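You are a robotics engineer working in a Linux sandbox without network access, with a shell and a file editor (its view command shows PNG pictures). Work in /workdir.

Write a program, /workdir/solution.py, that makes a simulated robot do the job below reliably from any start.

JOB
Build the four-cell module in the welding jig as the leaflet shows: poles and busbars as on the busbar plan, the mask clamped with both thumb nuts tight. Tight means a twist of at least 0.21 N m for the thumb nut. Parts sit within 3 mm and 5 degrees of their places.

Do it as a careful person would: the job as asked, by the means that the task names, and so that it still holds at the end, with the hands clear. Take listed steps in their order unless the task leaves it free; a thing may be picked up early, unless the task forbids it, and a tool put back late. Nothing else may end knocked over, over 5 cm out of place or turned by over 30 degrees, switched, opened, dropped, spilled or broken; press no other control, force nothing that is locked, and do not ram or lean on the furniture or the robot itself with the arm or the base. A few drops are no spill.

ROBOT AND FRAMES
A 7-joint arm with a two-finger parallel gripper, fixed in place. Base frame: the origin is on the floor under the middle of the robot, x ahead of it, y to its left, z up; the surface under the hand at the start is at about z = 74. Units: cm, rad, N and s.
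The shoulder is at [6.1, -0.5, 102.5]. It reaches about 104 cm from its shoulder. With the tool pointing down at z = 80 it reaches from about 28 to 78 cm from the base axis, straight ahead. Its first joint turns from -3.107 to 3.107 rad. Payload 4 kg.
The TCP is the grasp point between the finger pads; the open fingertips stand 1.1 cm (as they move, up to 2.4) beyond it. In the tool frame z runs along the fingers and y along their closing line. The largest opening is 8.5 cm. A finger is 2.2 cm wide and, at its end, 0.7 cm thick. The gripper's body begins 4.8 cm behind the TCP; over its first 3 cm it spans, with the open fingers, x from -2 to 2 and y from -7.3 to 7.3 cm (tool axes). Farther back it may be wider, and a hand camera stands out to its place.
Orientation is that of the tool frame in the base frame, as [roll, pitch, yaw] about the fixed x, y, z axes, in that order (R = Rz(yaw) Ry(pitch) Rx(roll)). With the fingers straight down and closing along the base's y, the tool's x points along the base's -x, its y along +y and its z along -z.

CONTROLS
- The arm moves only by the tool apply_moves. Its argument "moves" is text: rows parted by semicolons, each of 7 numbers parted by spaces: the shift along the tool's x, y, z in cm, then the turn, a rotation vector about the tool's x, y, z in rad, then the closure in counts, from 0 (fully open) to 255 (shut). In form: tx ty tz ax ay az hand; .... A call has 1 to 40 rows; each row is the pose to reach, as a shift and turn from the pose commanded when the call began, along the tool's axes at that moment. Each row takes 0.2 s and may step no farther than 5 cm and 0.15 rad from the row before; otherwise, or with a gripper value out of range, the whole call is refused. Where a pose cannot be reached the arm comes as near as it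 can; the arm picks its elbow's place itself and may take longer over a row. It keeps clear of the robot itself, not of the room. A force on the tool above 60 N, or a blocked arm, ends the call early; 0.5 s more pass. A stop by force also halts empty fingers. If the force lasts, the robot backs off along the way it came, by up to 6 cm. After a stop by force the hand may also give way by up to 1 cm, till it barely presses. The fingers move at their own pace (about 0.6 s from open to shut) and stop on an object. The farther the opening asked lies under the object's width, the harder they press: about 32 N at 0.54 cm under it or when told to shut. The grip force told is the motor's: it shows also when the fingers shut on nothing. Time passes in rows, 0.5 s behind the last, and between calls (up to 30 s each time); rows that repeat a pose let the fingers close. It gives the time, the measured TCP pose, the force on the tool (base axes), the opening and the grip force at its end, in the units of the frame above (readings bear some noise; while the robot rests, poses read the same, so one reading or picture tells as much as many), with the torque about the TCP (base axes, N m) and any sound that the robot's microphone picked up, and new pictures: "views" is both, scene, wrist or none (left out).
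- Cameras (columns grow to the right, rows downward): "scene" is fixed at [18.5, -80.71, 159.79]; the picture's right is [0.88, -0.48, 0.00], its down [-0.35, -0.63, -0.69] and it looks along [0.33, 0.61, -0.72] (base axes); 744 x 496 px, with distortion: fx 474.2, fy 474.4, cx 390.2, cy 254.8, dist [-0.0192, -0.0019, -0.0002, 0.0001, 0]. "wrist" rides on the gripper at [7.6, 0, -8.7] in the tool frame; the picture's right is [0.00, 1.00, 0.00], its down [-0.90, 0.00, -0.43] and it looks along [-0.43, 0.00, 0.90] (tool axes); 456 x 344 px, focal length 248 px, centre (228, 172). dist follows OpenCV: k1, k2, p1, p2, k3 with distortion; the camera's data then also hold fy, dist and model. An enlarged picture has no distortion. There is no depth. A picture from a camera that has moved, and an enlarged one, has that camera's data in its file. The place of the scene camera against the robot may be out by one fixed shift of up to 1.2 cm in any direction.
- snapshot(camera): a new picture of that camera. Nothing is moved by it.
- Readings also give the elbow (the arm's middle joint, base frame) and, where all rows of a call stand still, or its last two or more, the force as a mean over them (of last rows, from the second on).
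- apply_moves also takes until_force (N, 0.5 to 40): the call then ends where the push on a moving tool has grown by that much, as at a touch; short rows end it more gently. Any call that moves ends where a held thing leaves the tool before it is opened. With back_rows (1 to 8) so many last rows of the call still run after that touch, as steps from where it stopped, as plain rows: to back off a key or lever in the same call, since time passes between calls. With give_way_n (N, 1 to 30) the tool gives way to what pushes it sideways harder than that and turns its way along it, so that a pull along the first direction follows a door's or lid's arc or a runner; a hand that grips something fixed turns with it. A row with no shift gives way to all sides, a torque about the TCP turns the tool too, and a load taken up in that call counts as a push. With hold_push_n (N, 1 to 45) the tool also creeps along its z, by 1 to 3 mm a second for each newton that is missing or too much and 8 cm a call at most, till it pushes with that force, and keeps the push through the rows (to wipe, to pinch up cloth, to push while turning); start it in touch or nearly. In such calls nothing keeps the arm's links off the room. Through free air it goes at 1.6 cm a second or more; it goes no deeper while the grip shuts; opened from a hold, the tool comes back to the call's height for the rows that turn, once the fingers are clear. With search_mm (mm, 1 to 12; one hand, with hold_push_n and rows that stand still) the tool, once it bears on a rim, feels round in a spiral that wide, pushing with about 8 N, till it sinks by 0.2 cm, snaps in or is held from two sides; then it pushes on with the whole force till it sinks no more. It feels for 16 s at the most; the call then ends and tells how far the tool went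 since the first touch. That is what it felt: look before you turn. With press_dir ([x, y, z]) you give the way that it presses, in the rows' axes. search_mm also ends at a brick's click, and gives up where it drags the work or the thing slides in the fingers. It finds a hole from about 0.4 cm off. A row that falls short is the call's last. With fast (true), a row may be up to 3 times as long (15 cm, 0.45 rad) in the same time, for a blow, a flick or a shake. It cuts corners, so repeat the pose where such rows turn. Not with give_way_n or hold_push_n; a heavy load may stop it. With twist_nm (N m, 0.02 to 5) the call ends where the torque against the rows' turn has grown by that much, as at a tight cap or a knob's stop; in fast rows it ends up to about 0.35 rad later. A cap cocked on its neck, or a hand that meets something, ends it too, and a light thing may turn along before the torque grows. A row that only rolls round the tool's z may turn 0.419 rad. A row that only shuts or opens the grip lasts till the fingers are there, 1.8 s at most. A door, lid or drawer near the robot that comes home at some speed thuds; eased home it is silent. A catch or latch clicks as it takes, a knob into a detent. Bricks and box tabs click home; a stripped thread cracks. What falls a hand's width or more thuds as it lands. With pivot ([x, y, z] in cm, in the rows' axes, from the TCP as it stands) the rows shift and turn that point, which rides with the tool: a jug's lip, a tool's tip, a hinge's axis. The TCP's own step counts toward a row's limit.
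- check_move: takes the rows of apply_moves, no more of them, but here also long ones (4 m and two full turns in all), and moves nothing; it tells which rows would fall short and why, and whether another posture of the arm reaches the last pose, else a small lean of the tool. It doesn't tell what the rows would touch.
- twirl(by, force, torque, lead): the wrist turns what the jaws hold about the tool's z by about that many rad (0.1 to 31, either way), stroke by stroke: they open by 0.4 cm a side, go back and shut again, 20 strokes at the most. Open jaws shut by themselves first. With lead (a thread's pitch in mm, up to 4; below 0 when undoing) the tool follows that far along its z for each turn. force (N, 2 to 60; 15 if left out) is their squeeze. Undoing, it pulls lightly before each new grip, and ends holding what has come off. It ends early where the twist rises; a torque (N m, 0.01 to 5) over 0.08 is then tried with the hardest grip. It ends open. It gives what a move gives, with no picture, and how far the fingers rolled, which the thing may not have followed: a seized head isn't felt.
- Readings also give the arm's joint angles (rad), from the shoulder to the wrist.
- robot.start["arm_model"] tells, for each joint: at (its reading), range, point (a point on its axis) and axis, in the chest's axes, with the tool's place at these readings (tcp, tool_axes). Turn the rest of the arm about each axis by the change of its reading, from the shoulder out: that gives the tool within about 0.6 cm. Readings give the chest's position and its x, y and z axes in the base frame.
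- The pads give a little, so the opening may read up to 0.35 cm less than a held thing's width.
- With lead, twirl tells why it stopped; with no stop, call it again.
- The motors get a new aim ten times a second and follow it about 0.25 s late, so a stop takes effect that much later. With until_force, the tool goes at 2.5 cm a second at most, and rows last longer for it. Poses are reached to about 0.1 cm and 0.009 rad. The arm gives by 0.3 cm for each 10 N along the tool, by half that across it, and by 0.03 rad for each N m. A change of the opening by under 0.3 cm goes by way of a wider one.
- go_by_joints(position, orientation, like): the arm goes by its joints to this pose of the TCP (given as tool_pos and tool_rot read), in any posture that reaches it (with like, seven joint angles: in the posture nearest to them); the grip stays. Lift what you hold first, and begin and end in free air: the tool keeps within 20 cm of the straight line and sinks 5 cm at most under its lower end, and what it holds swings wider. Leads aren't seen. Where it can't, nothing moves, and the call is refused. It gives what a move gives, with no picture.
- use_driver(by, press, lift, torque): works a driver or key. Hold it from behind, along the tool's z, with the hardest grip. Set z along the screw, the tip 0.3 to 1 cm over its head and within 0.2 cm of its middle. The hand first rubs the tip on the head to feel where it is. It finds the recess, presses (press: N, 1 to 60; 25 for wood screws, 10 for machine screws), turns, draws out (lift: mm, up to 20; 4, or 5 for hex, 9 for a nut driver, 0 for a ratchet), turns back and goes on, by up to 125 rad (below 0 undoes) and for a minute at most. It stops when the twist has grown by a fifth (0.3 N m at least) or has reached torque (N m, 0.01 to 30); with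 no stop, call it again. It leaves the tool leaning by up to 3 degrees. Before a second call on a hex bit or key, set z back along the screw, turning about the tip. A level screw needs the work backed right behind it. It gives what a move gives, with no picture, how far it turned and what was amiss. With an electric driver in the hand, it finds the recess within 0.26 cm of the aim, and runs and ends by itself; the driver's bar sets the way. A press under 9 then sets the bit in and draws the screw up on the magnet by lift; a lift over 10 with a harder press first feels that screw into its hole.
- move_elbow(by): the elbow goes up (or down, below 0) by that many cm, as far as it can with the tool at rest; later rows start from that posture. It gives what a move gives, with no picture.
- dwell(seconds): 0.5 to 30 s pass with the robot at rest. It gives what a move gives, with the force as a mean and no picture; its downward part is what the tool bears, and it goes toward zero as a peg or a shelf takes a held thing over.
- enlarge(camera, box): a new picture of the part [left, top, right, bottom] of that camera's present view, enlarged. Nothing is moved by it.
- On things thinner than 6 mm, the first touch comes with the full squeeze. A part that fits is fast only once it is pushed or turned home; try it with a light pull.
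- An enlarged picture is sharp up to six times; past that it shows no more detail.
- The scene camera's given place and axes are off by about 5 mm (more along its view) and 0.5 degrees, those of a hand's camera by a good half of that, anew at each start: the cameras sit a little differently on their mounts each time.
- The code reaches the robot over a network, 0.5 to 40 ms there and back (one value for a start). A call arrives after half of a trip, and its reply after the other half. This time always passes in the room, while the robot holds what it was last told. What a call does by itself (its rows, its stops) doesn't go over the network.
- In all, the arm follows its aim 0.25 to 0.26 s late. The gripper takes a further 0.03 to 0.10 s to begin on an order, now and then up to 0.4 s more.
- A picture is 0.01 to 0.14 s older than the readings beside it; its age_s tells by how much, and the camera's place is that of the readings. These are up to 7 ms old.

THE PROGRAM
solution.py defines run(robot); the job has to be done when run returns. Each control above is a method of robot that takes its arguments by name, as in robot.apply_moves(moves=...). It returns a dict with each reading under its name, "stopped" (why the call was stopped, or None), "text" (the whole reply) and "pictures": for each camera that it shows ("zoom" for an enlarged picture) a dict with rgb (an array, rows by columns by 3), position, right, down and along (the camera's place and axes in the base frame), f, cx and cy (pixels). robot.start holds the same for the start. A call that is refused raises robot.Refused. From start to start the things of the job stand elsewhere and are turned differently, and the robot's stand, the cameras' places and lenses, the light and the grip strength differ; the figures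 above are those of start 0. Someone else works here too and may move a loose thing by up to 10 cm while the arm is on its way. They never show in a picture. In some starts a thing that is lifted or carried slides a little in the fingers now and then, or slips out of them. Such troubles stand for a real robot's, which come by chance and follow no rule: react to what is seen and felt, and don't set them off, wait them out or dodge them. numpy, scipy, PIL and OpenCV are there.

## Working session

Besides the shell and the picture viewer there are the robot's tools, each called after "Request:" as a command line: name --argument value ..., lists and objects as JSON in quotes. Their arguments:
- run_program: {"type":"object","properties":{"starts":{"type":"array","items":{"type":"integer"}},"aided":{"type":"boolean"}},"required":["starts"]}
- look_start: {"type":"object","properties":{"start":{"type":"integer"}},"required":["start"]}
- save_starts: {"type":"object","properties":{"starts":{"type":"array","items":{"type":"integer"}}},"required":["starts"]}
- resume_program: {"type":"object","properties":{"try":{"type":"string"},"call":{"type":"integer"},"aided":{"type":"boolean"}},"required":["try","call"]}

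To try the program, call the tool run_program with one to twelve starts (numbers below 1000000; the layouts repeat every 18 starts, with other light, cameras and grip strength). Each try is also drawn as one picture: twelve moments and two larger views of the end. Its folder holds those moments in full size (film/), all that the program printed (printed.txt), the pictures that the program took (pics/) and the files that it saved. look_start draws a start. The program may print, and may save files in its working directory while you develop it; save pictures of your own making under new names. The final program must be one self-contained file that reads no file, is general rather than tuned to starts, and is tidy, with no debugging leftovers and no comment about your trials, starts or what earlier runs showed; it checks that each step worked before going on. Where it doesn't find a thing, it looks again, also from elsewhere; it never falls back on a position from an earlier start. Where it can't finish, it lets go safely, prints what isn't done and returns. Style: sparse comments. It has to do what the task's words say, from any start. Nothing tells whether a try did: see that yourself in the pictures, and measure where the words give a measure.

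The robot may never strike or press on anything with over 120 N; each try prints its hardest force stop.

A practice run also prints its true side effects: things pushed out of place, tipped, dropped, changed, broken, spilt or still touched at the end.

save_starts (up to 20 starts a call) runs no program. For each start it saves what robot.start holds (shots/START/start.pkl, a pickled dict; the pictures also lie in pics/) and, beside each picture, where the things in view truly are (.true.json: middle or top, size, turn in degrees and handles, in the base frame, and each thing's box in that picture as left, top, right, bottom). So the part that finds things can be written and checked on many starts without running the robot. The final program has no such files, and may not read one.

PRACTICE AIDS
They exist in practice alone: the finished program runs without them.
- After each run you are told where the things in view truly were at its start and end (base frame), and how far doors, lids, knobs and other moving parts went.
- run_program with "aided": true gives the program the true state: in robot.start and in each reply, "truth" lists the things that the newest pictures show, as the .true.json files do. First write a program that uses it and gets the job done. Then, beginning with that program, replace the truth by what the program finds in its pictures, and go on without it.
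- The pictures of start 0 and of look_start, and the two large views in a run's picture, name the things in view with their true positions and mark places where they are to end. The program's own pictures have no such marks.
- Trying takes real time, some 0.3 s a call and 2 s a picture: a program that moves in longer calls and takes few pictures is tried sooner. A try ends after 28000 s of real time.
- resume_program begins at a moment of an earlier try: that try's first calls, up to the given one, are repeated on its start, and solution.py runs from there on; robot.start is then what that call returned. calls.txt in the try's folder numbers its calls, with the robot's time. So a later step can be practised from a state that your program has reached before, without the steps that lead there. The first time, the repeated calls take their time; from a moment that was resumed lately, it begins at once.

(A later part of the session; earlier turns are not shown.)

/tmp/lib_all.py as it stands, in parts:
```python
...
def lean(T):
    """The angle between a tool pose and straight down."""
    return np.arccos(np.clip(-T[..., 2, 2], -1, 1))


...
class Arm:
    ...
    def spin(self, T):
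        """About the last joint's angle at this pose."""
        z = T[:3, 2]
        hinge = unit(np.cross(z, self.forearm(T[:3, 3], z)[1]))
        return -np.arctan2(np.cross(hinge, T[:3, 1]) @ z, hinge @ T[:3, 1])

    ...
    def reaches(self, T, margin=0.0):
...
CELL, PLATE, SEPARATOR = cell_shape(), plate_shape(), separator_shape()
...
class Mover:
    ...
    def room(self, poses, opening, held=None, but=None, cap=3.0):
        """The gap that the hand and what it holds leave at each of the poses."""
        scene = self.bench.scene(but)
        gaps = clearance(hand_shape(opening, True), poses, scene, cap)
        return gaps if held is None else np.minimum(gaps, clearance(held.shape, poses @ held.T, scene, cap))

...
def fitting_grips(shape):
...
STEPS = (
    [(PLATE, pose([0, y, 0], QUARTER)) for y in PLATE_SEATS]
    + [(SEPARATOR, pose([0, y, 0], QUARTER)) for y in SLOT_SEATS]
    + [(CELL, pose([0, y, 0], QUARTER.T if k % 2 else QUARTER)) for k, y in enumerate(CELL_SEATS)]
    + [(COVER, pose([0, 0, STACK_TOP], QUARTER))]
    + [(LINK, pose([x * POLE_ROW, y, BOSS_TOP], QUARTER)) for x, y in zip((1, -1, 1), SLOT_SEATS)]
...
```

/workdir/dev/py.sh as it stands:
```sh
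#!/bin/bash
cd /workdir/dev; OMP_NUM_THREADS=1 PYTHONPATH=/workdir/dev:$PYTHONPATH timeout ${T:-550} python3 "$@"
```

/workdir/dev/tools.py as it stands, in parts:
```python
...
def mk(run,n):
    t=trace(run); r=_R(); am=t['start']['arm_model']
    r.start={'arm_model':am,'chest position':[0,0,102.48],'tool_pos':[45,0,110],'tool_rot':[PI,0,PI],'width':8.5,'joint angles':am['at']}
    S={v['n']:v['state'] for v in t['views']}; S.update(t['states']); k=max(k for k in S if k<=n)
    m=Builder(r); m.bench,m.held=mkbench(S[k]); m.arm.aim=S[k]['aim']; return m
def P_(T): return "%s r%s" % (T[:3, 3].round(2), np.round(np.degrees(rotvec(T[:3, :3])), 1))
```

```bash
cd /workdir/dev; cat x_dev.py | head -130; cat /tmp/sepcase.py; cat t.sh; cat tools.py | head -125
```

```text
# ================= development tracing (not part of the final program)
import time as _time, pickle as _pickle, traceback as _tb
np.set_printoptions(suppress=True, precision=2, linewidth=200)
_log = open("trace.txt", "w")
_st = dict(n=0, pic=0, depth=0, t=0.0)
def LOG(*a):
    print("%6.1f #%d" % (_st["t"], _st["n"]), " " * _st["depth"], *a, file=_log, flush=True)
def _p(T):
    return "%s r%s" % (T[:3, 3], np.round(np.degrees(rotvec(T[:3, :3])), 1))
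_init = Arm.__init__
def _ai(s, robot):
    _st["start"] = dict(arm_model=robot.start["arm_model"], f=robot.start["pictures"]["wrist"]["f"]); _init(s, robot)
Arm.__init__ = _ai
_send = Arm.send
def _as(s, poses, grips=None, **o):
    r = _send(s, poses, grips, **o)
    if not r and not s.reply["stopped"]:
        LOG("SHORT", len(poses), _p(poses[-1]), "got", _p(s.measured()), s.reply["joint angles"], " | ".join(l for l in s.reply["text"].split("\n") if not l.startswith(("t:", "tool_", "ft_", "moment", "width", "grasp_f", "joint an", "chest"))))
    return r
Arm.send = _as
class _Robot:
    def __init__(s, r): s.r, s.start, s.Refused = r, r.start, r.Refused
    def __getattr__(s, name):
        def call(**k):
            _st["n"] += 1
            r = getattr(s.r, name)(**k)
            _st["t"] = r.get("t", _st["t"])
            if name in ("snapshot", "enlarge"):
                _st["pic"] += 1
            else:
                opts = {a: b for a, b in k.items() if a != "moves"}
                if r.get("stopped") or "heard" in r["text"] or "reach" in r["text"] or name not in ("apply_moves", "dwell") or (opts and name != "dwell" and np.linalg.norm(r.get("ft_force", 0)) > 7):
                    txt = r["text"] if name not in ("apply_moves", "dwell") or (r.get("stopped") and not opts) or "reach" in r["text"] or "heard" in r["text"] else (r["stopped"] or "")[:90]
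                    txt = " | ".join(l for l in txt.split("\n") if not l.startswith(("t:", "tool_", "ft_", "moment", "width", "grasp_f", "joint an", "elbow", "chest")))
                    LOG(name, opts, np.array(r.get("tool_pos", 0)), "F", np.array(r.get("ft_force", 0)), "w", r.get("width"), txt)
            return r
        return call
_views = []
def _wrap(cls, name, after=None, quiet=False):
    old = getattr(cls, name)
    def new(self, *a, **k):
        if not quiet: LOG(name, *[x.shape.name + _p(x.T) if isinstance(x, Body) else x.name if isinstance(x, Shape) else "" for x in a])
        _st["depth"] += not quiet
        t = _time.process_time()
        try:
            r = old(self, *a, **k)
        except Trouble as e:
            if not getattr(e, "seen", 0): LOG("TROUBLE", name, e); e.seen = 1
            raise
        finally:
            _st["depth"] -= not quiet
        if after: after(self, r, *a)
        if quiet and _time.process_time() - t > 4: LOG(name, "cpu %.0f" % (_time.process_time() - t))
        return r
    setattr(cls, name, new)
def _b(b): return (b.shape.name, b.T.copy(), b.held, b.score, getattr(b, "width", 0))
def _state(m):
    B = m.bench
    return dict(fix=View.fix, gain=View.gain, border=B.border, fixtures=[_b(b) for b in B.fixtures], loose=[_b(b) for b in B.loose],
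                mounted=[_b(b) for b in B.mounted], held=m.held and _b(m.held), aim=m.arm.aim, grip=m.arm.grip)
def _keep(m, v, *a):
    c = v.reported
    _views.append(dict(n=_st["n"], pic=dict(rgb=cv2.imencode(".jpg", v.rgb, [cv2.IMWRITE_JPEG_QUALITY, 97, cv2.IMWRITE_JPEG_SAMPLING_FACTOR, cv2.IMWRITE_JPEG_SAMPLING_FACTOR_444])[1].tobytes(), f=v.f, cx=v.centre[0] + .5, cy=v.centre[1] + .5, position=c[:3, 3], along=c[:3, 2], down=c[:3, 1]), width=v.opening, state=_state(m)))
_states = {}
def _mark(m, *a): _states[_st["n"]] = _state(m)
_wrap(Mover, "picture", _keep, True)
def _stock(m, r):
    LOG("fix", _p(View.fix), "ground", m.bench.ground)
    for b in m.bench.scene(): LOG("  ", b.shape.name, _p(b.T), "%.2f" % b.score)
_wrap(Mover, "take_stock", _stock)
_wrap(Bench, "find_parts", None, True)
_seek = seek
def seek(shape, count, views, places, *a):
    t = _time.process_time(); r = _seek(shape, count, views, places, *a)
    if _st["n"] > 50 or len(r) < count: LOG("seek", shape.name, count, len(places), "tumbled" * bool(a[3:4] and a[3]), [_p(b.T) + " %.2f" % b.score for b in r], "cpu %.0f" % (_time.process_time() - t))
    return r
_wrap(Planner, "plan", lambda m, r, body, *a: LOG("plan final", r[2], "open %.1f/%.1f run %.1f lean %.2f/%.2f spin %.2f merit %.2f" % (r[0].opening, r[0].grip.width, r[0].run, lean(body.T @ r[0].grip.T), lean(r[1] @ r[0].grip.T), m.arm.spin(body.T @ r[0].grip.T), r[0].merit), "to", _p(r[1])), True)
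_wrap(Bench, "confirm", lambda m, r, body, *a: LOG("confirm", body.shape.name, r, _p(body.T), "%.2f" % body.score), True)
def _hold(m, v, *a):
    P = inv(m.bench.jig.T) @ v.tool @ m.held.T
    LOG("hold", m.held.T[:3, 3], "pitch %.1f" % np.degrees(np.arctan2(m.held.T[0, 2], -m.held.T[2, 2])), "%.2f" % m.held.score, "jig", P[:3, 3], "up", np.degrees(P[:2, 2]), "yaw %.1f" % np.degrees(np.arctan2(P[1, 0], P[0, 0])), "w", m.arm.width, "F", m.arm.force)
_wrap(Handler, "measure_hold", _hold, True)
for _n in ("take", "set_down", "put_aside", "lay_over"): _wrap(Handler, _n, _mark)
for _n in ("look_again", "search_table"): _wrap(Mover, _n, _mark)
_wrap(Handler, "let_go", lambda m, b, *a: LOG("left at", _p(inv(m.bench.jig.T) @ b.T)), True)
_wrap(Builder, "nut_gap", lambda m, r, nut, seat: LOG("nut gap %.2f score %.2f" % (r, nut.score), "tool", (inv(seat) @ m.arm.measured())[:3, 3]), True)
_wrap(Builder, "give_way", lambda m, r: LOG("give way", r), True)
for _n in ("feel_stud", "hover", "insert", "run_down", "clamp", "reach_for"): _wrap(Builder, _n, _mark)
_wrap(Builder, "lower", lambda m, r, seat, *a: LOG("lowered to %.2f" % m.height(seat)), True)
_wrap(Builder, "best_fit", lambda m, b, body, views, favour: LOG("inspect" if favour < 0.13 else "recheck", b.shape.name, _p(inv(body.seat) @ b.T), "%.2f ev %.0f views %d" % (b.score, b.evidence, len(views))), True)
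_wrap(Builder, "inspect", None, True)
_wrap(Mover, "crossing", lambda m, r, up, down, bows, wanted: wanted > 2 and LOG("low route %.1f" % r[1], len(up), len(down), "top %.0f" % max(P[2, 3] for P in r[0])), True)
_wrap(Builder, "recover", None)
_wrap(Builder, "make_way", None)
_unt = Mover.untwist
def _u(m):
    LOG("UNTWIST", m.arm.reply["joint angles"]); _unt(m); LOG("untwisted", m.arm.reply["joint angles"])
Mover.untwist = _u
_mount = Builder.do_step
def _f(m, *a):
    _mark(m); LOG("STEP", a[0], STEPS[a[0]][0].name, m.arm.reply["joint angles"])
    try: return _mount(m, *a)
    except Trouble as e:
        if not getattr(e, "seen", 0): LOG("TROUBLE mount", e); e.seen = 1
        raise
Builder.do_step = _f
_run = run
def run(robot):
    t = _time.time()
    try:
        _run(_Robot(robot))
    except Exception:
        LOG(_tb.format_exc()); print(_tb.format_exc()[-300:])
    finally:
        LOG("END real %.0f cpu %.0f" % (_time.time() - t, _time.process_time()))
        _pickle.dump(dict(views=_views, states=_states, start=_st.get("start")), open("trace.pkl", "wb"))
from tools import *
import time
def after(run,n0,k=8):
    ns=[v['n'] for v in trace(run)['views'] if v['n']>n0][:k]
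    r=[tv(run,n) for n in ns]; return [x[0] for x in r], r[0][1]
#!/bin/bash
# t.sh run_start 'from' 'to' [maxlines]
sed -n "/$2/,/$3/p" /workdir/runs/${1/_/_start}/trace.txt | sed 's/mean force: [^|]*| //; s/: the force on the tool.*//; s/apply_moves {.until_force.: /uf /; s/  */ /g; s/\[ /[/g; s/ \]/]/g; s/plan final/plan/' | grep -v -E "seek .*\[\] cpu|find_parts cpu" | uniq -f2 | cut -c1-${W:-170} | head -${4:-60}
import sys,pickle,importlib.util,glob
import numpy as np,cv2
np.set_printoptions(suppress=True,precision=3,linewidth=170)
src=''.join(open(f).read() for f in sorted(glob.glob('/workdir/dev/[a-w]_*.py')))
open('/tmp/lib_all.py','w').write(src)
sys.path.insert(0,'/tmp')
from lib_all import *
import lib_all
def load(f,tag=None):
    return [View(d['pic'],d['width']) for d in pickle.load(open(f,'rb')) if tag is None or d['tag']==tag]
def ortho(v,c,w,h,res=0.03,u=-EY,up=EX,grid=1.0):
    # picture: right=u, up=up, centred at c
    a=(np.arange(int(w/res))+.5)*res-w/2; b=h/2-(np.arange(int(h/res))+.5)*res
    P=np.array(c,float)+a[None,:,None]*u+b[:,None,None]*up
    px,_=v.project(P); im=sample(v.rgb,px).copy(); im[~v.inside(px,0)]=0
    if grid:
        for k in np.arange(-int(w/2/grid),int(w/2/grid)+1):
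            x=int((k*grid+w/2)/res); cv2.line(im,(x,0),(x,8 if k%5 else 16),(255,255,0),1)
        for k in np.arange(-int(h/2/grid),int(h/2/grid)+1):
            y=int((h/2-k*grid)/res); cv2.line(im,(0,y),(8 if k%5 else 16,y),(255,255,0),1)
    return im
def show(ims,cols=3,f='/tmp/a.png',sc=1):
    ims=[cv2.resize(i,None,fx=sc,fy=sc,interpolation=cv2.INTER_AREA if sc<1 else cv2.INTER_CUBIC) if sc!=1 else i for i in ims]
    w=max(i.shape[1] for i in ims);h=max(i.shape[0] for i in ims)
    M=np.zeros((h*(-(-len(ims)//cols)),w*cols,3),np.uint8)
    for k,i in enumerate(ims): M[k//cols*h:k//cols*h+i.shape[0],k%cols*w:k%cols*w+i.shape[1]]=i
    cv2.imwrite(f,M[...,::-1])
def draw(v,bodies,scene=(),sc=2,crop=None):
    im=cv2.resize(v.rgb,None,fx=sc,fy=sc,interpolation=cv2.INTER_CUBIC)
    for b in bodies:
        e=Edges(b,v,list(scene)+[x for x in bodies if x not in scene],0.12)
        if not e.count: continue
        _,m,l=e.misses(0.06)
        for p,n,k in zip(e.pixels,e.normal,l):
            t=np.array([n[1],-n[0]])*1.5; c=(p+.5)*sc-.5
            cv2.line(im,tuple(((c-t)*16).astype(int)),tuple(((c+t)*16).astype(int)),(0,255,0) if k>.4 else (255,0,255),1,cv2.LINE_AA,4)
    return im
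def fit_dims(make,P,free,body,views,scene=(),reaches=(0.4,0.25,0.15,0.1,0.1),slack=LEVEL,others=(),calibrate=False):
    P=dict(P); anchor=body.T.copy()
    for reach in reaches:
        body.shape=make(**P)
        if calibrate: fit([body]+list(others),views,scene,(reach,),slack,calibrate=True)
        E=[e for e in (Edges(body,v,scene,reach) for v in views) if e.count]
        D=[]
        for e in E:
            T=body.seen_from(e.view); base=outline(body.shape,T,e.view.eye)[0]
            D.append(np.stack([(outline(make(**{**P,k:P[k]+1e-5}),T,e.view.eye)[0]-base)[e.index]/1e-5 for k in free],2) if len(E)<4 else None) if len(E)<4 else None
        if len(E)>=4:
            sh=[make(**{**P,k:P[k]+1e-5}) for k in free]; D=[]
            for e in E:
                T=body.seen_from(e.view); base=outline(body.shape,T,e.view.eye)[0]
                D.append(np.stack([(outline(s,T,e.view.eye)[0]-base)[e.index]/1e-5 for s in sh],2))
        for tol in reach*np.array([.7,.45,.3,.25,.25]):
            st=np.r_[slack**-2.,np.full(len(free),4.)]; H=np.diag(st); g=st*np.r_[offset(body.T,anchor,body.shape.middle),np.zeros(len(free))]
            ms=[]
            for e,d in zip(E,D):
                w,m,l=e.misses(tol); pull=e.pull(w); T=body.seen_from(e.view)
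                fr=e.view.tool[:3,:3] if body.held else np.eye(3)
                J=np.hstack([pull@fr,np.cross(w-apply(T,body.shape.middle),pull)@fr,np.einsum('ni,nik->nk',pull@T[:3,:3],d)])
                W=e.weight*l**2/(.06**2+e.scale**2); H+=J.T@(J*W[:,None]); g+=J.T@(W*m); ms+=list(m[l>.3])
            s=-np.linalg.solve(H,g)
            body.T=shifted(turned(body.T,s[3:6],body.middle),s[:3])
            for k,x in zip(free,s[6:]): P[k]+=x
            for e,d in zip(E,D): e.points=e.points+d@s[6:]
    body.shape=make(**P); sd=np.sqrt(np.diag(np.linalg.inv(H)))[6:]
    print(', '.join(f'{k}={P[k]:.3f}({x:.3f})' for k,x in zip(free,sd)),'| rms %.3f n %d/%d'%(np.sqrt(np.mean(np.square(ms))),len(ms),sum(e.count for e in E)),body.T[:3,3],np.degrees(rotvec(body.T[:3,:3])))
    return P
ALL={s.name:s for s in (TABLE,WALL,JIG,RACK,TRAY,LEAFLET,PLAN,CELL,PLATE,SEPARATOR,COVER,MASK,NUT,LINK,RED_BAR,BLACK_BAR)}
ALL.update({'flat cell':CELL,'insulating cover':COVER,'welding mask':MASK})
Z=lambda d:rot(np.radians(d)*EZ)
def world(k):
    View.fix,View.gain,border,L=pickle.load(open(f'/workdir/dev/world{k}.pkl','rb'))
    B=Bench(); B.border=border; B.fixtures=[]
    for n,T,s in L:
        b=Body(ALL[n],T); b.score=s; (B.loose if b.shape in STOCK else B.fixtures).append(b)
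    B.table,B.jig,B.tray,B.rack=B.fixtures[:4]
    return B
def around(vs,p,r=9,n=6,px=200):
    out=[]
    for v in vs:
        u,d=v.project(np.array(p,float))
        if v.inside(u,0):
            h=r/d*v.f; M=np.array([[px/2/h,0,px/2-u[0]*px/2/h],[0,px/2/h,px/2-u[1]*px/2/h]]); out.append(cv2.warpAffine(v.rgb,M,(px,px),flags=cv2.INTER_CUBIC))
    return (out+[np.zeros((px,px,3),np.uint8)]*n)[:n]
def mkbody(t):
    b=Body(ALL[t[0]],t[1].copy(),t[2]); b.score=t[3]; b.width=t[4]; return b
def mkbench(s):
    View.fix,View.gain=s['fix'],s['gain']
    B=Bench(); B.border=s['border']; B.fixtures,B.loose,B.mounted=([mkbody(t) for t in s[k]] for k in ('fixtures','loose','mounted'))
    if len(B.fixtures)>3: B.table,B.jig,B.tray,B.rack=B.fixtures[:4]
    return B,(s['held'] and mkbody(s['held']))
_tr={}
def trace(run):
    if run not in _tr: _tr[run]=pickle.load(open(glob.glob(f'/workdir/runs/{run}')[0]+'/trace.pkl','rb'))
    return _tr[run]
def tv(run,n):
    """view, bench, held at call n"""
    d=[v for v in trace(run)['views'] if v['n']>=n][0]
    pic=dict(d['pic']); pic['rgb']=cv2.imdecode(np.frombuffer(pic['rgb'],np.uint8),1)
    return (View(pic,d['width']),)+mkbench(d['state'])
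def over(run,n,sc=1.3,plain=False):
    v,B,h=tv(run,n); bs=[b for b in B.scene() if b.shape is not TABLE]+([h] if h else [])
    im=draw(v,[] if plain else bs,bs,sc); cv2.putText(im,str(n),(3,15),0,.5,(255,255,0),1); return im
def topmap(B,extra=(),sc=4.2):
    im=np.full((int(85*sc),int(130*sc),3),255,np.uint8)
    px=lambda p:np.round(np.stack([(65-p[...,1])*sc,(100-p[...,0])*sc],-1)*16).astype(np.int32)
    cv2.polylines(im,[px(B.border)],True,(0,150,0),1,cv2.LINE_AA,4)
    for r in (72,):
        cv2.polylines(im,[px(np.array([[6.1,-.5,0]+r*heading(a) for a in np.linspace(-1.2,1.2,50)]))],False,(255,0,0),1,cv2.LINE_AA,4)
    C={CELL:(0,0,255),PLATE:(0,0,0),COVER:(255,120,0),NUT:(200,160,0),MASK:(150,0,150),RED_BAR:(255,0,0)}
    for b in B.scene()[1:]+list(extra):
        for k in b.shape.blocks:
            P=apply(b.T,k[:3]+k[3:6]*np.array(list(itertools.product((1,-1),repeat=3))))
            cv2.polylines(im,[cv2.convexHull(px(P))],True,C.get(b.shape,(130,130,130)),1,cv2.LINE_AA,4)
    return im
class _R: pass
def mk(run,n):
    t=trace(run); r=_R(); am=t['start']['arm_model']
    r.start={'arm_model':am,'chest position':[0,0,102.48],'tool_pos':[45,0,110],'tool_rot':[PI,0,PI],'width':8.5,'joint angles':am['at']}
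    S={v['n']:v['state'] for v in t['views']}; S.update(t['states']); k=max(k for k in S if k<=n)
    m=Builder(r); m.bench,m.held=mkbench(S[k]); m.arm.aim=S[k]['aim']; return m
def P_(T): return "%s r%s" % (T[:3, 3].round(2), np.round(np.degrees(rotvec(T[:3, :3])), 1))
```

```bash
cd /workdir/runs; for r in 025 027 028 030 031; do for d in ${r}_start*; do echo -n "$d: "; grep -h -o -E "the [a-z ]+ slipped|Not done|module is built" $d/printed.txt | sed 's/the //; s/ slipped//' | tr '\n' ','; echo; done; done; cat ../dev/c_vision.py | sed -n 1,140p
```

```text
025_start100: module is built,
025_start72: cell,module is built,
025_start74: module is built,
025_start75: module is built,
025_start77: thumb nut,module is built,
025_start80: Not done,
025_start81: red end busbar,thumb nut,thumb nut,module is built,
025_start83: module is built,
025_start86: black end busbar,Not done,
025_start87: thumb nut,thumb nut,thumb nut,thumb nut,Not done,
025_start89: module is built,
025_start91: end plate,end plate,end plate,module is built,
027_start108: module is built,
027_start109: module is built,
027_start110: cell,Not done,
027_start111: cover,black end busbar,module is built,
027_start112: module is built,
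027_start113: module is built,
027_start114: end plate,cover,cover,module is built,
027_start115: module is built,
027_start116: cover,module is built,
027_start117: module is built,
027_start118: cell,Not done,
027_start119: module is built,
028_start120: cell,cell,link busbar,link busbar,Not done,
028_start121: module is built,
028_start122: module is built,
028_start123: module is built,
028_start124: link busbar,link busbar,thumb nut,Not done,
028_start125: module is built,
028_start126: Not done,
028_start127: module is built,
028_start128: module is built,
028_start129: module is built,
028_start130: cell,cell,module is built,
028_start131: separator,Not done,
030_start132: cell,black end busbar,module is built,
030_start133: black end busbar,module is built,
030_start134: module is built,
030_start135: module is built,
030_start136: module is built,
030_start137: module is built,
030_start138: cell,module is built,
030_start139: link busbar,module is built,
030_start140: separator,cell,cover,module is built,
030_start141: module is built,
030_start142: mask,mask,mask,module is built,
030_start143: module is built,
031_start144: separator,Not done,
031_start145: end plate,module is built,
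031_start146: separator,Not done,
031_start147: module is built,
031_start148: module is built,
031_start149: module is built,
031_start150: cell,thumb nut,module is built,
031_start151: module is built,
031_start152: module is built,
031_start153: cover,module is built,
031_start154: cell,module is built,
031_start155: module is built,

# ---------------------------------------------------------------- pictures and shapes

class View:
    """One wrist picture. `fix` is the camera's true pose against the one it reports."""

    fix = np.eye(4)
    gain = np.ones(3)

    def __init__(self, picture, opening):
        self.rgb = picture["rgb"]
        self.f = picture["f"]
        self.centre = np.array([picture["cx"], picture["cy"]]) - 0.5
        self.size = np.array(self.rgb.shape[1::-1])
        self.reported = pose(picture["position"], axes(picture["along"], np.array(picture["down"])))
        self.tool = self.reported @ inv(CAMERA_MOUNT)
        self.opening = opening
        self.cache = {}

    @property
    def pose(self):
        return self.reported @ View.fix

    @property
    def eye(self):
        return self.pose[:3, 3]

    def project(self, points):
        local = apply(inv(self.pose), points)
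        depth = np.maximum(local[..., 2], 1e-3)
        return local[..., :2] / depth[..., None] * self.f + self.centre, depth

    def rays(self, pixels):
        flat = (np.asarray(pixels, float) - self.centre) / self.f
        return unit(np.concatenate([flat, np.ones_like(flat[..., :1])], -1)) @ self.pose[:3, :3].T

    def on_level(self, pixels, height):
        rays = self.rays(pixels)
        return self.eye + rays * ((height - self.eye[2]) / np.minimum(rays[..., 2], -1e-3))[..., None]

    def inside(self, pixels, border=2):
        return np.all((pixels >= border) & (pixels <= self.size - 1 - border), axis=-1)

    def smooth(self):
        if "smooth" not in self.cache:
            self.cache["smooth"] = cv2.GaussianBlur(16 * np.sqrt(self.rgb.astype(np.float32) + 4), (0, 0), 0.7)
        return self.cache["smooth"]


def sample(image, pixels):
    """Bilinear values of an image at an array of pixel positions."""
    flat = pixels.reshape(-1, 2).astype(np.float32)
    padded = np.zeros((-(-max(len(flat), 1) // 256) * 256, 2), np.float32)
    padded[:len(flat)] = flat
    values = cv2.remap(image, padded.reshape(-1, 256, 2), None, cv2.INTER_LINEAR, borderMode=cv2.BORDER_REPLICATE)
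    return values.reshape((-1,) + image.shape[2:])[:len(flat)].reshape(pixels.shape[:-1] + image.shape[2:])


class Shape:
    """A thing's edges, its solid blocks and its coloured faces, in its own frame."""

    def __init__(self, name, step=0.4):
        self.name, self.step = name, step
        self.rows, self.blocks, self.spots = [], [], []

    def add(self, points, tangents, a, b, radius, weight, side=0):
        count = len(points)
        columns = [np.broadcast_to(v, (count, 3)) for v in (points, tangents, a, b)]
        self.rows.append(np.hstack(columns + [np.tile([radius, weight, side], (count, 1))]))

    def spread(self, p, q, margin):
        p, q = np.asarray(p, float), np.asarray(q, float)
        length = np.linalg.norm(q - p)
        count = max(1, int(length / self.step + 0.37))
        marks = margin + (np.arange(count) + 0.5) / count * (length - 2 * margin)
        return p + marks[:, None] * unit(q - p), unit(q - p)

    def line(self, p, q, a, b=None, radius=0.0, weight=1.0):
        """An edge between faces with normals a and b, or a painted line on face a."""
        self.add(*self.spread(p, q, radius), a, a if b is None else b, radius, weight)

    def ring(self, centre, radius, normal=EZ, wall=0, count=12, weight=1.0):
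        """A circle on a face: the rim of a boss (wall 1), of a hole (-1) or a painted one."""
        out = np.array([heading(2 * PI * (i + 0.5) / count) for i in range(count)])
        self.add(centre + radius * out, np.cross(EZ, out), normal, wall * out if wall else normal, 0, weight)

    def sides(self, p, q, radius, weight=1.0):
        """The two outlines of a round bar."""
        for side in (1, -1):
            self.add(*self.spread(p, q, 0), EZ, EZ, radius, weight, side)

    def block(self, low, high, round_=False):
        low, high = np.minimum(low, high), np.maximum(low, high)
        self.blocks.append(np.r_[(low + high) / 2, (high - low) / 2, round_])

    def box(self, low, high, radius=0.0, weight=1.0, bottom=True):
        self.block(low, high)
        corners = np.sort([low, high], axis=0)
        for k, i, j in itertools.product(range(3), (0, 1), (0, 1)):
            m, n = (k + 1) % 3, (k + 2) % 3
            p = corners[0].copy()
            p[m], p[n] = corners[i, m], corners[j, n]
            q = p.copy()
            q[k] = corners[1, k]
            a, b = np.eye(3)[m] * (2 * i - 1), np.eye(3)[n] * (2 * j - 1)
            if bottom or min(a[2], b[2]) > -1:
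                self.line(p, q, a, b, radius, weight)

    def rod(self, x, y, low, high, radius, weight=1.0, cap=1.0):
        self.block([x - radius, y - radius, low], [x + radius, y + radius, high], True)
        if weight:
            self.sides([x, y, low], [x, y, high], radius, weight)
        if cap:
            self.ring(np.array([x, y, high]), radius, EZ, 1, weight=cap)

    def paint(self, colour, low, high, normal, step=0.6):
        ranges = [a + (np.arange(n) + 0.5) / n * (b - a)
                  for a, b in zip(low, high) for n in [max(1, round(abs(b - a) / step))]]
        points = np.array(list(itertools.product(*ranges)))
        self.spots.append(np.hstack([points, np.tile(np.r_[normal, colour], (len(points), 1))]))

    def done(self):
        self.rows = np.vstack(self.rows) if self.rows else np.zeros((0, 15))
        self.spots = np.vstack(self.spots) if self.spots else np.zeros((0, 7))
        self.blocks = np.array(self.blocks)
        self.halves = self.blocks[:, 3:6] * (1 - self.blocks[:, 6:] * [0.18, 0.18, 0])
        self.low = (self.blocks[:, :3] - self.blocks[:, 3:6]).min(0)
        self.high = (self.blocks[:, :3] + self.blocks[:, 3:6]).max(0)
        self.middle = (self.low + self.high) / 2
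        self.corners = np.array(list(itertools.product(*zip(self.low, self.high))))
        self.radius = np.linalg.norm(self.high - self.low) / 2
        return self


class Body:
    """A shape at a pose: in the base frame, or in the tool frame while it is held."""

    def __init__(self, shape, T, held=False):
        self.shape, self.T, self.held = shape, T, held
        self.score = 0.0
```

```bash
cd /workdir/dev; grep -n -E "FORCED|TROUBLE|plan final|STEP|take |left at" ../runs/032_start144/trace.txt | sed 's/  */ /g' | cut -c1-200 | head -70; cat /tmp/q13.py
```

```text
37: 118.9 #59 STEP 0 end plate [-0.66, 0.74, 0.01, 1.161, -0.009, 1.243, 1.485]
38: 118.9 #59 plan final True open 8.4/6.2 run 5.4 lean 0.20/0.20 spin 0.81 merit 2.45 to [61.02 1.27 75.24] r[ 0. 0. -89.9]
39: 118.9 #59 take end plate[78.76 14.03 74. ] r[ 0. -0. 51.9] 
40: 118.9 #59 plan final True open 8.4/6.2 run 5.4 lean 0.20/0.20 spin 0.81 merit 2.45 to [61.02 1.27 75.24] r[ 0. 0. -89.9]
44: 133.2 #63 plan final True open 8.4/6.2 run 5.4 lean 0.20/0.20 spin 0.80 merit 2.45 to [61.02 1.27 75.24] r[ 0. 0. -89.9]
55: 164.2 #85 left at [ 0.04 7.24 -0.01] r[ 0.1 -0. -90.2]
57: 170.4 #90 STEP 1 end plate [-0.051, 0.611, -0.007, 1.171, 0.003, 1.365, 0.382]
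58: 170.4 #90 plan final True open 8.4/6.2 run 5.2 lean 0.40/0.40 spin 1.82 merit 2.15 to [ 61.03 -13.17 75.24] r[ 0. 0. -89.9]
59: 170.4 #90 take end plate[76.72 25.53 74.04] r[ 0. 0. -41.3] 
60: 170.4 #90 plan final True open 8.4/6.2 run 5.2 lean 0.40/0.40 spin 1.82 merit 2.15 to [ 61.03 -13.17 75.24] r[ 0. 0. -89.9]
62: 175.7 #93 plan final True open 8.4/6.2 run 5.2 lean 0.40/0.40 spin 1.82 merit 2.15 to [ 61.03 -13.17 75.24] r[ 0. 0. -89.9]
72: 204.1 #112 left at [ 0.02 -7.34 -0. ] r[ -0.5 -0.9 -89.9]
75: 211.4 #117 STEP 2 separator [0.023, 0.646, 0.382, 1.138, -0.23, 1.401, -0.738]
76: 211.4 #117 plan final True open 2.5/0.3 run 3.4 lean 0.02/0.00 spin -0.23 merit 2.48 to [61.03 -2.87 75.24] r[ 0. 0. -89.9]
77: 211.4 #117 take separator[64.51 15.16 74.84] r[ 0.9 0.9 -89.7] 
78: 211.4 #117 plan final True open 2.5/0.3 run 3.4 lean 0.02/0.00 spin -0.23 merit 2.48 to [61.03 -2.87 75.24] r[ 0. 0. -89.9]
81: 221.4 #124 plan final True open 2.5/0.3 run 3.4 lean 0.02/0.00 spin -0.23 merit 2.48 to [61.03 -2.87 75.24] r[ 0. 0. -89.9]
91: 249.2 #145 left at [-0.03 3.09 0.04] r[ -0.3 0.3 -89.7]
93: 255.9 #150 STEP 3 separator [0.248, 0.679, 0.635, 1.222, -0.393, 1.356, -1.866]
94: 255.9 #150 plan final True open 2.5/0.3 run 3.4 lean 0.03/0.00 spin -0.29 merit 2.47 to [61.03 -5.95 75.24] r[ 0. 0. -89.9]
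95: 255.9 #150 take separator[64.57 19.02 74.85] r[ 1.3 1.3 -90.1] 
96: 255.9 #150 plan final True open 2.5/0.3 run 3.4 lean 0.03/0.00 spin -0.29 merit 2.47 to [61.03 -5.95 75.24] r[ 0. 0. -89.9]
99: 267.9 #157 plan final True open 2.5/0.3 run 3.4 lean 0.02/0.00 spin -0.28 merit 2.47 to [61.03 -5.95 75.24] r[ 0. 0. -89.9]
103: 278.0 #164 FORCED DROP [ 64.06 5.72 105.11]
105: 282.0 #166 TROUBLE hover the separator slipped out of the fingers
110: 301.9 #183 STEP 3 separator [0.405, 0.372, 0.623, 1.778, -0.365, 0.791, -1.831]
111: 301.9 #183 plan final False open 8.4/6.2 run 2.6 lean 0.02/1.07 spin 1.42 merit 1.72 to [39.18 30.51 74.14] r[ 7.9 39.6 -21.6]
113: 301.9 #183 take separator[63.96 15.75 77.44] r[ 77.9 78.1 -62.7] 
114: 301.9 #183 plan final False open 8.4/6.2 run 2.6 lean 0.02/1.07 spin 1.42 merit 1.72 to [39.18 30.51 74.14] r[ 7.9 39.6 -21.6]
117: 339.8 #186 plan final False open 8.4/6.2 run 3.1 lean 0.01/1.07 spin 1.40 merit 1.46 to [39.18 30.51 74.14] r[ 7.9 39.6 -21.6]
125: 384.4 #200 left at [-21.85 36.44 -1.16] r[ 7.6 39.5 -21.6]
126: 384.4 #200 take separator[39.25 30.43 74.19] r[ 17.5 88.8 -17.5] 
127: 384.4 #200 plan final False open 8.4/6.2 run 1.6 lean 0.00/0.87 spin -1.11 merit 1.10 to [38.94 48.3 74.14] r[ 0. 40.1 0. ]
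130: 401.7 #203 plan final False open 8.4/6.2 run 2.9 lean 0.15/0.67 spin -0.88 merit 1.02 to [47.71 38.58 74.14] r[-39.1 26.1 107.2]
139: 436.7 #217 left at [-13.21 44.58 -1.2 ] r[-38.9 26.2 107. ]
140: 436.7 #217 take separator[47.73 38.73 74.19] r[-85.3 57.3 85.3] 
141: 436.7 #217 plan final False open 8.4/6.2 run 2.1 lean 0.20/0.67 spin 0.92 merit 1.88 to [48.73 7.73 74.14] r[ 46.8 19.4 -128.2]
144: 453.2 #220 plan final False open 8.4/6.2 run 2.1 lean 0.20/0.67 spin 0.95 merit 1.88 to [48.73 7.73 74.14] r[ 46.8 19.4 -128.2]
154: 497.1 #236 left at [-12.19 13.65 -1.28] r[ 46.5 19.4 -128.4]
155: 497.1 #236 take separator[48.74 7.6 74.19] r[ 100.8 41.8 -100.8] 
156: 497.1 #236 plan final False open 8.4/6.2 run 2.3 lean 0.20/1.07 spin 0.45 merit 1.81 to [39.18 30.51 74.14] r[ 7.9 39.6 -21.6]
159: 516.7 #239 plan final False open 8.4/6.2 run 1.6 lean 0.00/0.87 spin -2.48 merit 1.36 to [48.73 7.73 74.14] r[ 46.8 19.4 -128.2]
169: 556.9 #255 left at [-12.33 13.69 -1.28] r[ 46.9 19.7 -127.9]
170: 556.9 #255 take separator[48.6 7.65 74.19] r[ 100.6 42.1 -100.6] 
171: 556.9 #255 plan final False open 8.4/6.2 run 2.3 lean 0.20/1.07 spin 0.46 merit 1.81 to [39.18 30.51 74.14] r[ 7.9 39.6 -21.6]
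174: 576.3 #258 plan final False open 8.4/6.2 run 1.6 lean 0.00/0.87 spin -2.46 merit 1.36 to [48.73 7.73 74.14] r[ 46.8 19.4 -128.2]
184: 617.3 #274 left at [-12.23 13.7 -1.26] r[ 47.2 19.4 -128.2]
185: 617.3 #274 TROUBLE mount the separator could not be set upright
190: 636.0 #291 STEP 3 separator [-0.192, 0.169, -0.403, 1.936, 0.098, 0.955, 2.051]
191: 636.0 #291 plan final True open 2.5/0.3 run 3.4 lean 0.03/0.00 spin -0.35 merit 2.51 to [61.03 -5.95 75.24] r[ 0. 0. -89.9]
192: 636.0 #291 take separator[64.55 22.77 74.85] r[ 1.1 1.1 -89.9] 
193: 636.0 #291 plan final True open 2.5/0.3 run 3.4 lean 0.03/0.00 spin -0.35 merit 2.51 to [61.03 -5.95 75.24] r[ 0. 0. -89.9]
195: 644.9 #297 plan final True open 2.5/0.3 run 3.4 lean 0.02/0.00 spin -0.35 merit 2.51 to [61.03 -5.95 75.24] r[ 0. 0. -89.9]
204: 671.6 #315 left at [-0.04 -0.05 0.02] r[ -0. -0.1 -89.9]
207: 678.4 #320 STEP 4 separator [0.218, 0.684, 0.637, 1.216, -0.398, 1.358, -1.808]
208: 678.4 #320 plan final False open 8.4/6.2 run 2.3 lean 0.20/0.20 spin 0.44 merit 1.81 to [50.8 50.2 74.19] r[-127.3 0. 127.3]
209: 678.4 #320 take separator[49.47 8.41 74.19] r[ 100.9 41.7 -100.9] 
210: 678.4 #320 plan final False open 8.4/6.2 run 2.3 lean 0.20/0.20 spin 0.44 merit 1.81 to [50.8 50.2 74.19] r[-127.3 0. 127.3]
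213: 688.1 #324 plan final False open 8.4/6.2 run 2.3 lean 0.20/0.20 spin 0.45 merit 1.81 to [50.8 50.2 74.19] r[-127.3 0. 127.3]
221: 715.5 #340 left at [-10.21 56.21 -1.09] r[ 127.5 0.5 -127. ]
222: 715.5 #340 take separator[50.76 50.25 74.19] r[ 127.1 0.3 -127.1] 
223: 715.5 #340 plan final True open 8.4/6.2 run 1.7 lean 0.95/0.62 spin -2.58 merit -0.07 to [61.03 -9.03 75.24] r[ 0. -0. 90.1]
226: 720.9 #344 plan final True open 8.4/6.2 run 1.7 lean 0.95/0.62 spin -2.59 merit -0.08 to [61.03 -9.03 75.24] r[ 0. -0. 90.1]
232: 736.0 #353 FORCED DROP [ 61.91 -0.4 104.4 ]
234: 743.3 #355 TROUBLE hover the separator slipped out of the fingers
242: 761.6 #372 STEP 4 separator [-0.257, 0.524, -0.295, 1.422, 0.171, 1.121, 2.037]
243: 761.6 #372 plan final True open 2.5/0.3 run 3.4 lean 0.01/0.00 spin -0.07 merit 2.59 to [61.03 -9.03 75.24] r[ 0. -0. 90.1]
244: 761.6 #372 take separator[46.29 3.74 74.04] r[ 0.3 -0.3 90.7] 
245: 761.6 #372 plan final True open 2.5/0.3 run 3.4 lean 0.01/0.00 spin -0.07 merit 2.59 to [61.03 -9.03 75.24] r[ 0. -0. 90.1]
247: 774.4 #378 plan final True open 2.5/0.3 run 3.4 lean 0.00/0.00 spin -0.09 merit 2.59 to [61.03 -9.03 75.24] r[ 0. -0. 90.1]
from sepcase import *
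TT=pickle.load(open('/tmp/septrue.pkl','rb'))
print(len(turning_grips(SEPARATOR)))
for run,n in (('031_start144',148),('031_start146',206)):
    m=mk(run,n); b=Body(SEPARATOR,TT[run]); m.bench.loose.append(b); t=time.time()
    seats=m.seats(*STEPS[m.pending()[0] if 0 else 4])
    try:
        p,g,f=m.plan(b,seats)
        print(run,f,'w',p.grip.width,'open',p.opening,'tip',apply(p.grip.T,tip_reach(p.grip.width)*EZ),'lean',lean(b.T@p.grip.T),lean(g@p.grip.T),'merit',p.merit,P_(g),P_(m.settled(SEPARATOR,g)),time.time()-t)
    except Trouble as e: print(e)
```

```bash
cd /workdir/dev; cat > /tmp/r1.py <<'E'
from sepcase import *
for run,n in (('032_start144',217),('032_start144',320),('032_start146',187),('032_start138',181)):
  m=mk(run,n); print(run,P_(m.bench.jig.T),[ (b.shape.name,P_(b.T)) for b in m.bench.fixtures[4:6]], m.bench.border.min(0), m.bench.border.max(0), len(m.bench.mounted))
  for step in (2,3,4):
    seats=m.seats(*STEPS[step])
    out=[]
    for g in fitting_grips(SEPARATOR)[2:10:2]:
        for s in seats:
            T=s@g.T
            out.append("%s l%.1f s%.1f r%d g%.1f"%('U' if T[2,0]>0 else 'D',lean(T),m.arm.spin(T),m.arm.reaches(T),m.room(T[None],6.2)[0]))
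    print(step,' | '.join(out))
E
./py.sh /tmp/r1.py
```

```text
032_start144 [61.03 -5.95 75.24] r[ 0.  -0.   0.1] [('leaflet', '[86.08  6.97 74.36] r[  1.2 -62.2   2.1]'), ('plan', '[ 77.49 -45.76  74.43] r[  4.5 -60.5   8.4]')] [ 36. -68.] [95. 56.] 3
2 D l0.8 s-0.8 r1 g-2.2 | D l0.8 s0.8 r1 g-1.8 | D l0.6 s-0.9 r1 g-1.8 | D l0.6 s1.0 r1 g-0.1 | U l0.8 s2.3 r1 g-1.3 | U l0.8 s-2.3 r1 g-1.8 | U l0.6 s2.2 r1 g-0.0 | U l0.6 s-2.2 r1 g-0.1
3 D l0.8 s-0.8 r1 g-1.5 | D l0.8 s0.8 r1 g-1.5 | D l0.6 s-0.9 r1 g-1.0 | D l0.6 s1.0 r1 g-1.0 | U l0.8 s2.3 r1 g-1.5 | U l0.8 s-2.3 r1 g-1.5 | U l0.6 s2.2 r1 g-0.7 | U l0.6 s-2.2 r1 g-0.7
4 D l0.8 s-0.8 r1 g-1.8 | D l0.8 s0.8 r1 g-2.2 | D l0.6 s-0.9 r1 g-0.1 | D l0.6 s1.0 r1 g-1.8 | U l0.8 s2.3 r1 g-1.8 | U l0.8 s-2.3 r1 g-1.3 | U l0.6 s2.3 r1 g-0.1 | U l0.6 s-2.1 r1 g1.2
032_start144 [61.03 -5.95 75.24] r[ 0.  -0.   0.1] [('leaflet', '[86.08  6.97 74.36] r[  1.2 -62.2   2.1]'), ('plan', '[ 77.49 -45.76  74.43] r[  4.5 -60.5   8.4]')] [ 36. -68.] [95. 56.] 4
2 D l0.8 s-0.8 r1 g-2.2 | D l0.8 s0.8 r1 g-1.8 | D l0.6 s-0.9 r1 g-1.8 | D l0.6 s1.0 r1 g-0.1 | U l0.8 s2.3 r1 g-1.3 | U l0.8 s-2.3 r1 g-1.8 | U l0.6 s2.2 r1 g-0.0 | U l0.6 s-2.2 r1 g-0.1
3 D l0.8 s-0.8 r1 g-1.5 | D l0.8 s0.8 r1 g-1.5 | D l0.6 s-0.9 r1 g-1.0 | D l0.6 s1.0 r1 g-1.0 | U l0.8 s2.3 r1 g-1.5 | U l0.8 s-2.3 r1 g-1.5 | U l0.6 s2.2 r1 g-0.7 | U l0.6 s-2.2 r1 g-0.7
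4 D l0.8 s-0.8 r1 g-1.8 | D l0.8 s0.8 r1 g-2.2 | D l0.6 s-0.9 r1 g-0.1 | D l0.6 s1.0 r1 g-1.8 | U l0.8 s2.3 r1 g-1.8 | U l0.8 s-2.3 r1 g-1.3 | U l0.6 s2.3 r1 g-0.1 | U l0.6 s-2.1 r1 g0.1
032_start146 [46.03 -5.97 75.16] r[0.  0.1 0. ] [('leaflet', '[68.46  7.69 74.38] r[  0.6 -60.8   0.9]'), ('plan', '[ 64.59 -42.37  74.5 ] r[ -9.2 -60.2 -14.8]')] [ 22. -68.] [91. 56.] 3
2 D l0.8 s-0.5 r1 g-2.2 | D l0.8 s0.5 r1 g-1.8 | D l0.6 s-0.7 r1 g-1.8 | D l0.6 s0.7 r1 g-0.1 | U l0.8 s2.6 r1 g-1.3 | U l0.8 s-2.6 r1 g-1.8 | U l0.6 s2.5 r1 g-0.0 | U l0.6 s-2.5 r1 g-0.1
3 D l0.8 s-0.5 r1 g-1.5 | D l0.8 s0.5 r1 g-1.5 | D l0.6 s-0.6 r1 g-1.0 | D l0.6 s0.7 r1 g-1.0 | U l0.8 s2.6 r1 g-1.5 | U l0.8 s-2.6 r1 g-1.5 | U l0.6 s2.5 r1 g-0.7 | U l0.6 s-2.4 r1 g-0.7
4 D l0.8 s-0.5 r1 g-1.8 | D l0.8 s0.5 r1 g-2.2 | D l0.6 s-0.6 r1 g-0.1 | D l0.6 s0.7 r1 g-1.8 | U l0.8 s2.6 r1 g-1.8 | U l0.8 s-2.6 r1 g-1.3 | U l0.6 s2.5 r1 g-0.1 | U l0.6 s-2.4 r1 g1.2
032_start138 [50.98 -1.01 75.19] r[0.  0.1 0. ] [('leaflet', '[74.72  9.37 74.36] r[  1.4 -61.2   2.5]'), ('plan', '[ 78.17 -29.93  74.37] r[-11.1 -60.9 -17.6]')] [ 27. -63.] [95. 60.] 3
2 D l0.8 s-0.6 r1 g-2.2 | D l0.8 s0.6 r1 g-1.8 | D l0.6 s-0.8 r1 g-1.8 | D l0.6 s0.8 r1 g-0.1 | U l0.8 s2.5 r1 g-1.3 | U l0.8 s-2.5 r1 g-1.8 | U l0.6 s2.4 r1 g0.0 | U l0.6 s-2.4 r1 g-0.1
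3 D l0.8 s-0.6 r1 g-1.5 | D l0.8 s0.6 r1 g-1.5 | D l0.6 s-0.8 r1 g-1.0 | D l0.6 s0.8 r1 g-1.0 | U l0.8 s2.5 r1 g-1.5 | U l0.8 s-2.5 r1 g-1.5 | U l0.6 s2.4 r1 g-0.7 | U l0.6 s-2.4 r1 g-0.7
4 D l0.8 s-0.6 r1 g-1.8 | D l0.8 s0.6 r1 g-2.2 | D l0.6 s-0.7 r1 g-0.1 | D l0.6 s0.8 r1 g-1.8 | U l0.8 s2.5 r1 g-1.8 | U l0.8 s-2.5 r1 g-1.3 | U l0.6 s2.4 r1 g-0.1 | U l0.6 s-2.4 r1 g1.2
```

```bash
cd /workdir/dev; cat ed.py; sed -n 140,215p c_vision.py
```

```text
def sub(f,a,b,n=1):
    f='/workdir/dev/'+f; s=open(f).read(); assert a in s,(f,a); open(f,'w').write(s.replace(a,b) if n==0 else s.replace(a,b,n))
        self.score = 0.0

    def seen_from(self, view):
        return view.tool @ self.T if self.held else self.T

    @property
    def middle(self):
        return apply(self.T, self.shape.middle)


def clearance(shape, poses, bodies, cap=3.0):
    """For each pose of the shape, its gap to the nearest of the bodies (below zero where they overlap)."""
    poses = np.reshape(poses, (-1, 4, 4))
    result = np.full(len(poses), float(cap))
    halves = shape.halves
    middles = poses[:, :3, :3] @ shape.middle + poses[:, :3, 3]
    for body in bodies:
        spans = np.linalg.norm(middles - body.middle, axis=1)
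        near = np.flatnonzero(spans < shape.radius + body.shape.radius + cap)
        if not len(near):
            continue
        local = inv(body.T) @ poses[near]
        centres = shape.blocks[:, :3] @ local[:, :3, :3].transpose(0, 2, 1) + local[:, None, :3, 3]
        extents = halves @ np.abs(local[:, :3, :3]).transpose(0, 2, 1)
        apart = centres[:, :, None] - body.shape.blocks[:, :3]
        gaps = (np.abs(apart) - extents[:, :, None] - body.shape.halves).max(3)
        p, i, k = np.nonzero(gaps < cap)
        R, t, a, b = local[p, :3, :3], apart[p, i, k], body.shape.halves[k], halves[i]
        Q = np.abs(R)
        faces = np.abs(np.einsum("ni,nij->nj", t, R)) - np.einsum("ni,nij->nj", a, Q) - b
        one, two = [1, 2, 0], [2, 0, 1]
        edges = (np.abs(t[:, two, None] * R[:, one] - t[:, one, None] * R[:, two])
                 - a[:, one, None] * Q[:, two] - a[:, two, None] * Q[:, one]
                 - b[:, None, one] * Q[:, :, two] - b[:, None, two] * Q[:, :, one])
        edges = np.where(Q < 0.999, edges / np.sqrt(np.maximum(1 - Q * Q, 1e-6)), -np.inf)
        np.minimum.at(result, near[p], np.maximum(gaps[p, i, k], np.maximum(faces.max(1), edges.max((1, 2)))))
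    return result


def lowest(shape, T):
    return np.min(apply(T, shape.blocks[:, :3])[:, 2] - shape.blocks[:, 3:6] @ np.abs(T[2, :3]))


def blocked(points, eye, shape, T, grow):
    """Which points the shape hides from the eye."""
    back = inv(T)
    start, end = apply(back, points), apply(back, eye)
    hidden = np.zeros(len(points), bool)
    way = end - start
    share = np.clip(np.sum((shape.middle - start) * way, 1) / np.sum(way * way, 1), 0, 1)
    near = np.linalg.norm(start + share[:, None] * way - shape.middle, axis=1) < shape.radius + abs(grow) * 2
    if not near.any():
        return hidden
    way = way[near]
    skip = (0.04 + 2.5 * max(grow, 0)) / np.linalg.norm(way, axis=1)[:, None]
    way = np.where(np.abs(way) < 1e-9, 1e-9, way)[:, None]
    start = start[near, None] - shape.blocks[:, :3]
    half = np.maximum(shape.blocks[:, 3:6] + grow, 1e-3)
    a, b = (-half - start) / way, (half - start) / way
    enter, leave = np.minimum(a, b).max(2), np.maximum(a, b).min(2)
    rods = shape.blocks[:, 6] > 0
    if rods.any():
        s, w = start[:, rods, :2], way[..., :2]
        ww = np.sum(w * w, 2)
        mid = -np.sum(s * w, 2) / ww
        spare = mid ** 2 - (np.sum(s * s, 2) - half[rods, 0] ** 2) / ww
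        chord = np.where(spare > 0, np.sqrt(np.abs(spare)), -1)
        enter[:, rods] = np.maximum(enter[:, rods], mid - chord)
        leave[:, rods] = np.minimum(leave[:, rods], mid + chord)
    hidden[near] = np.any(np.minimum(leave, 1) > np.maximum(enter, skip), axis=1)
    return hidden


def in_sight(points, view, others, own=None):
    """Which points lie in the picture and are hidden neither by the hand nor by the other bodies."""
    pixels, depth = view.project(points)
```

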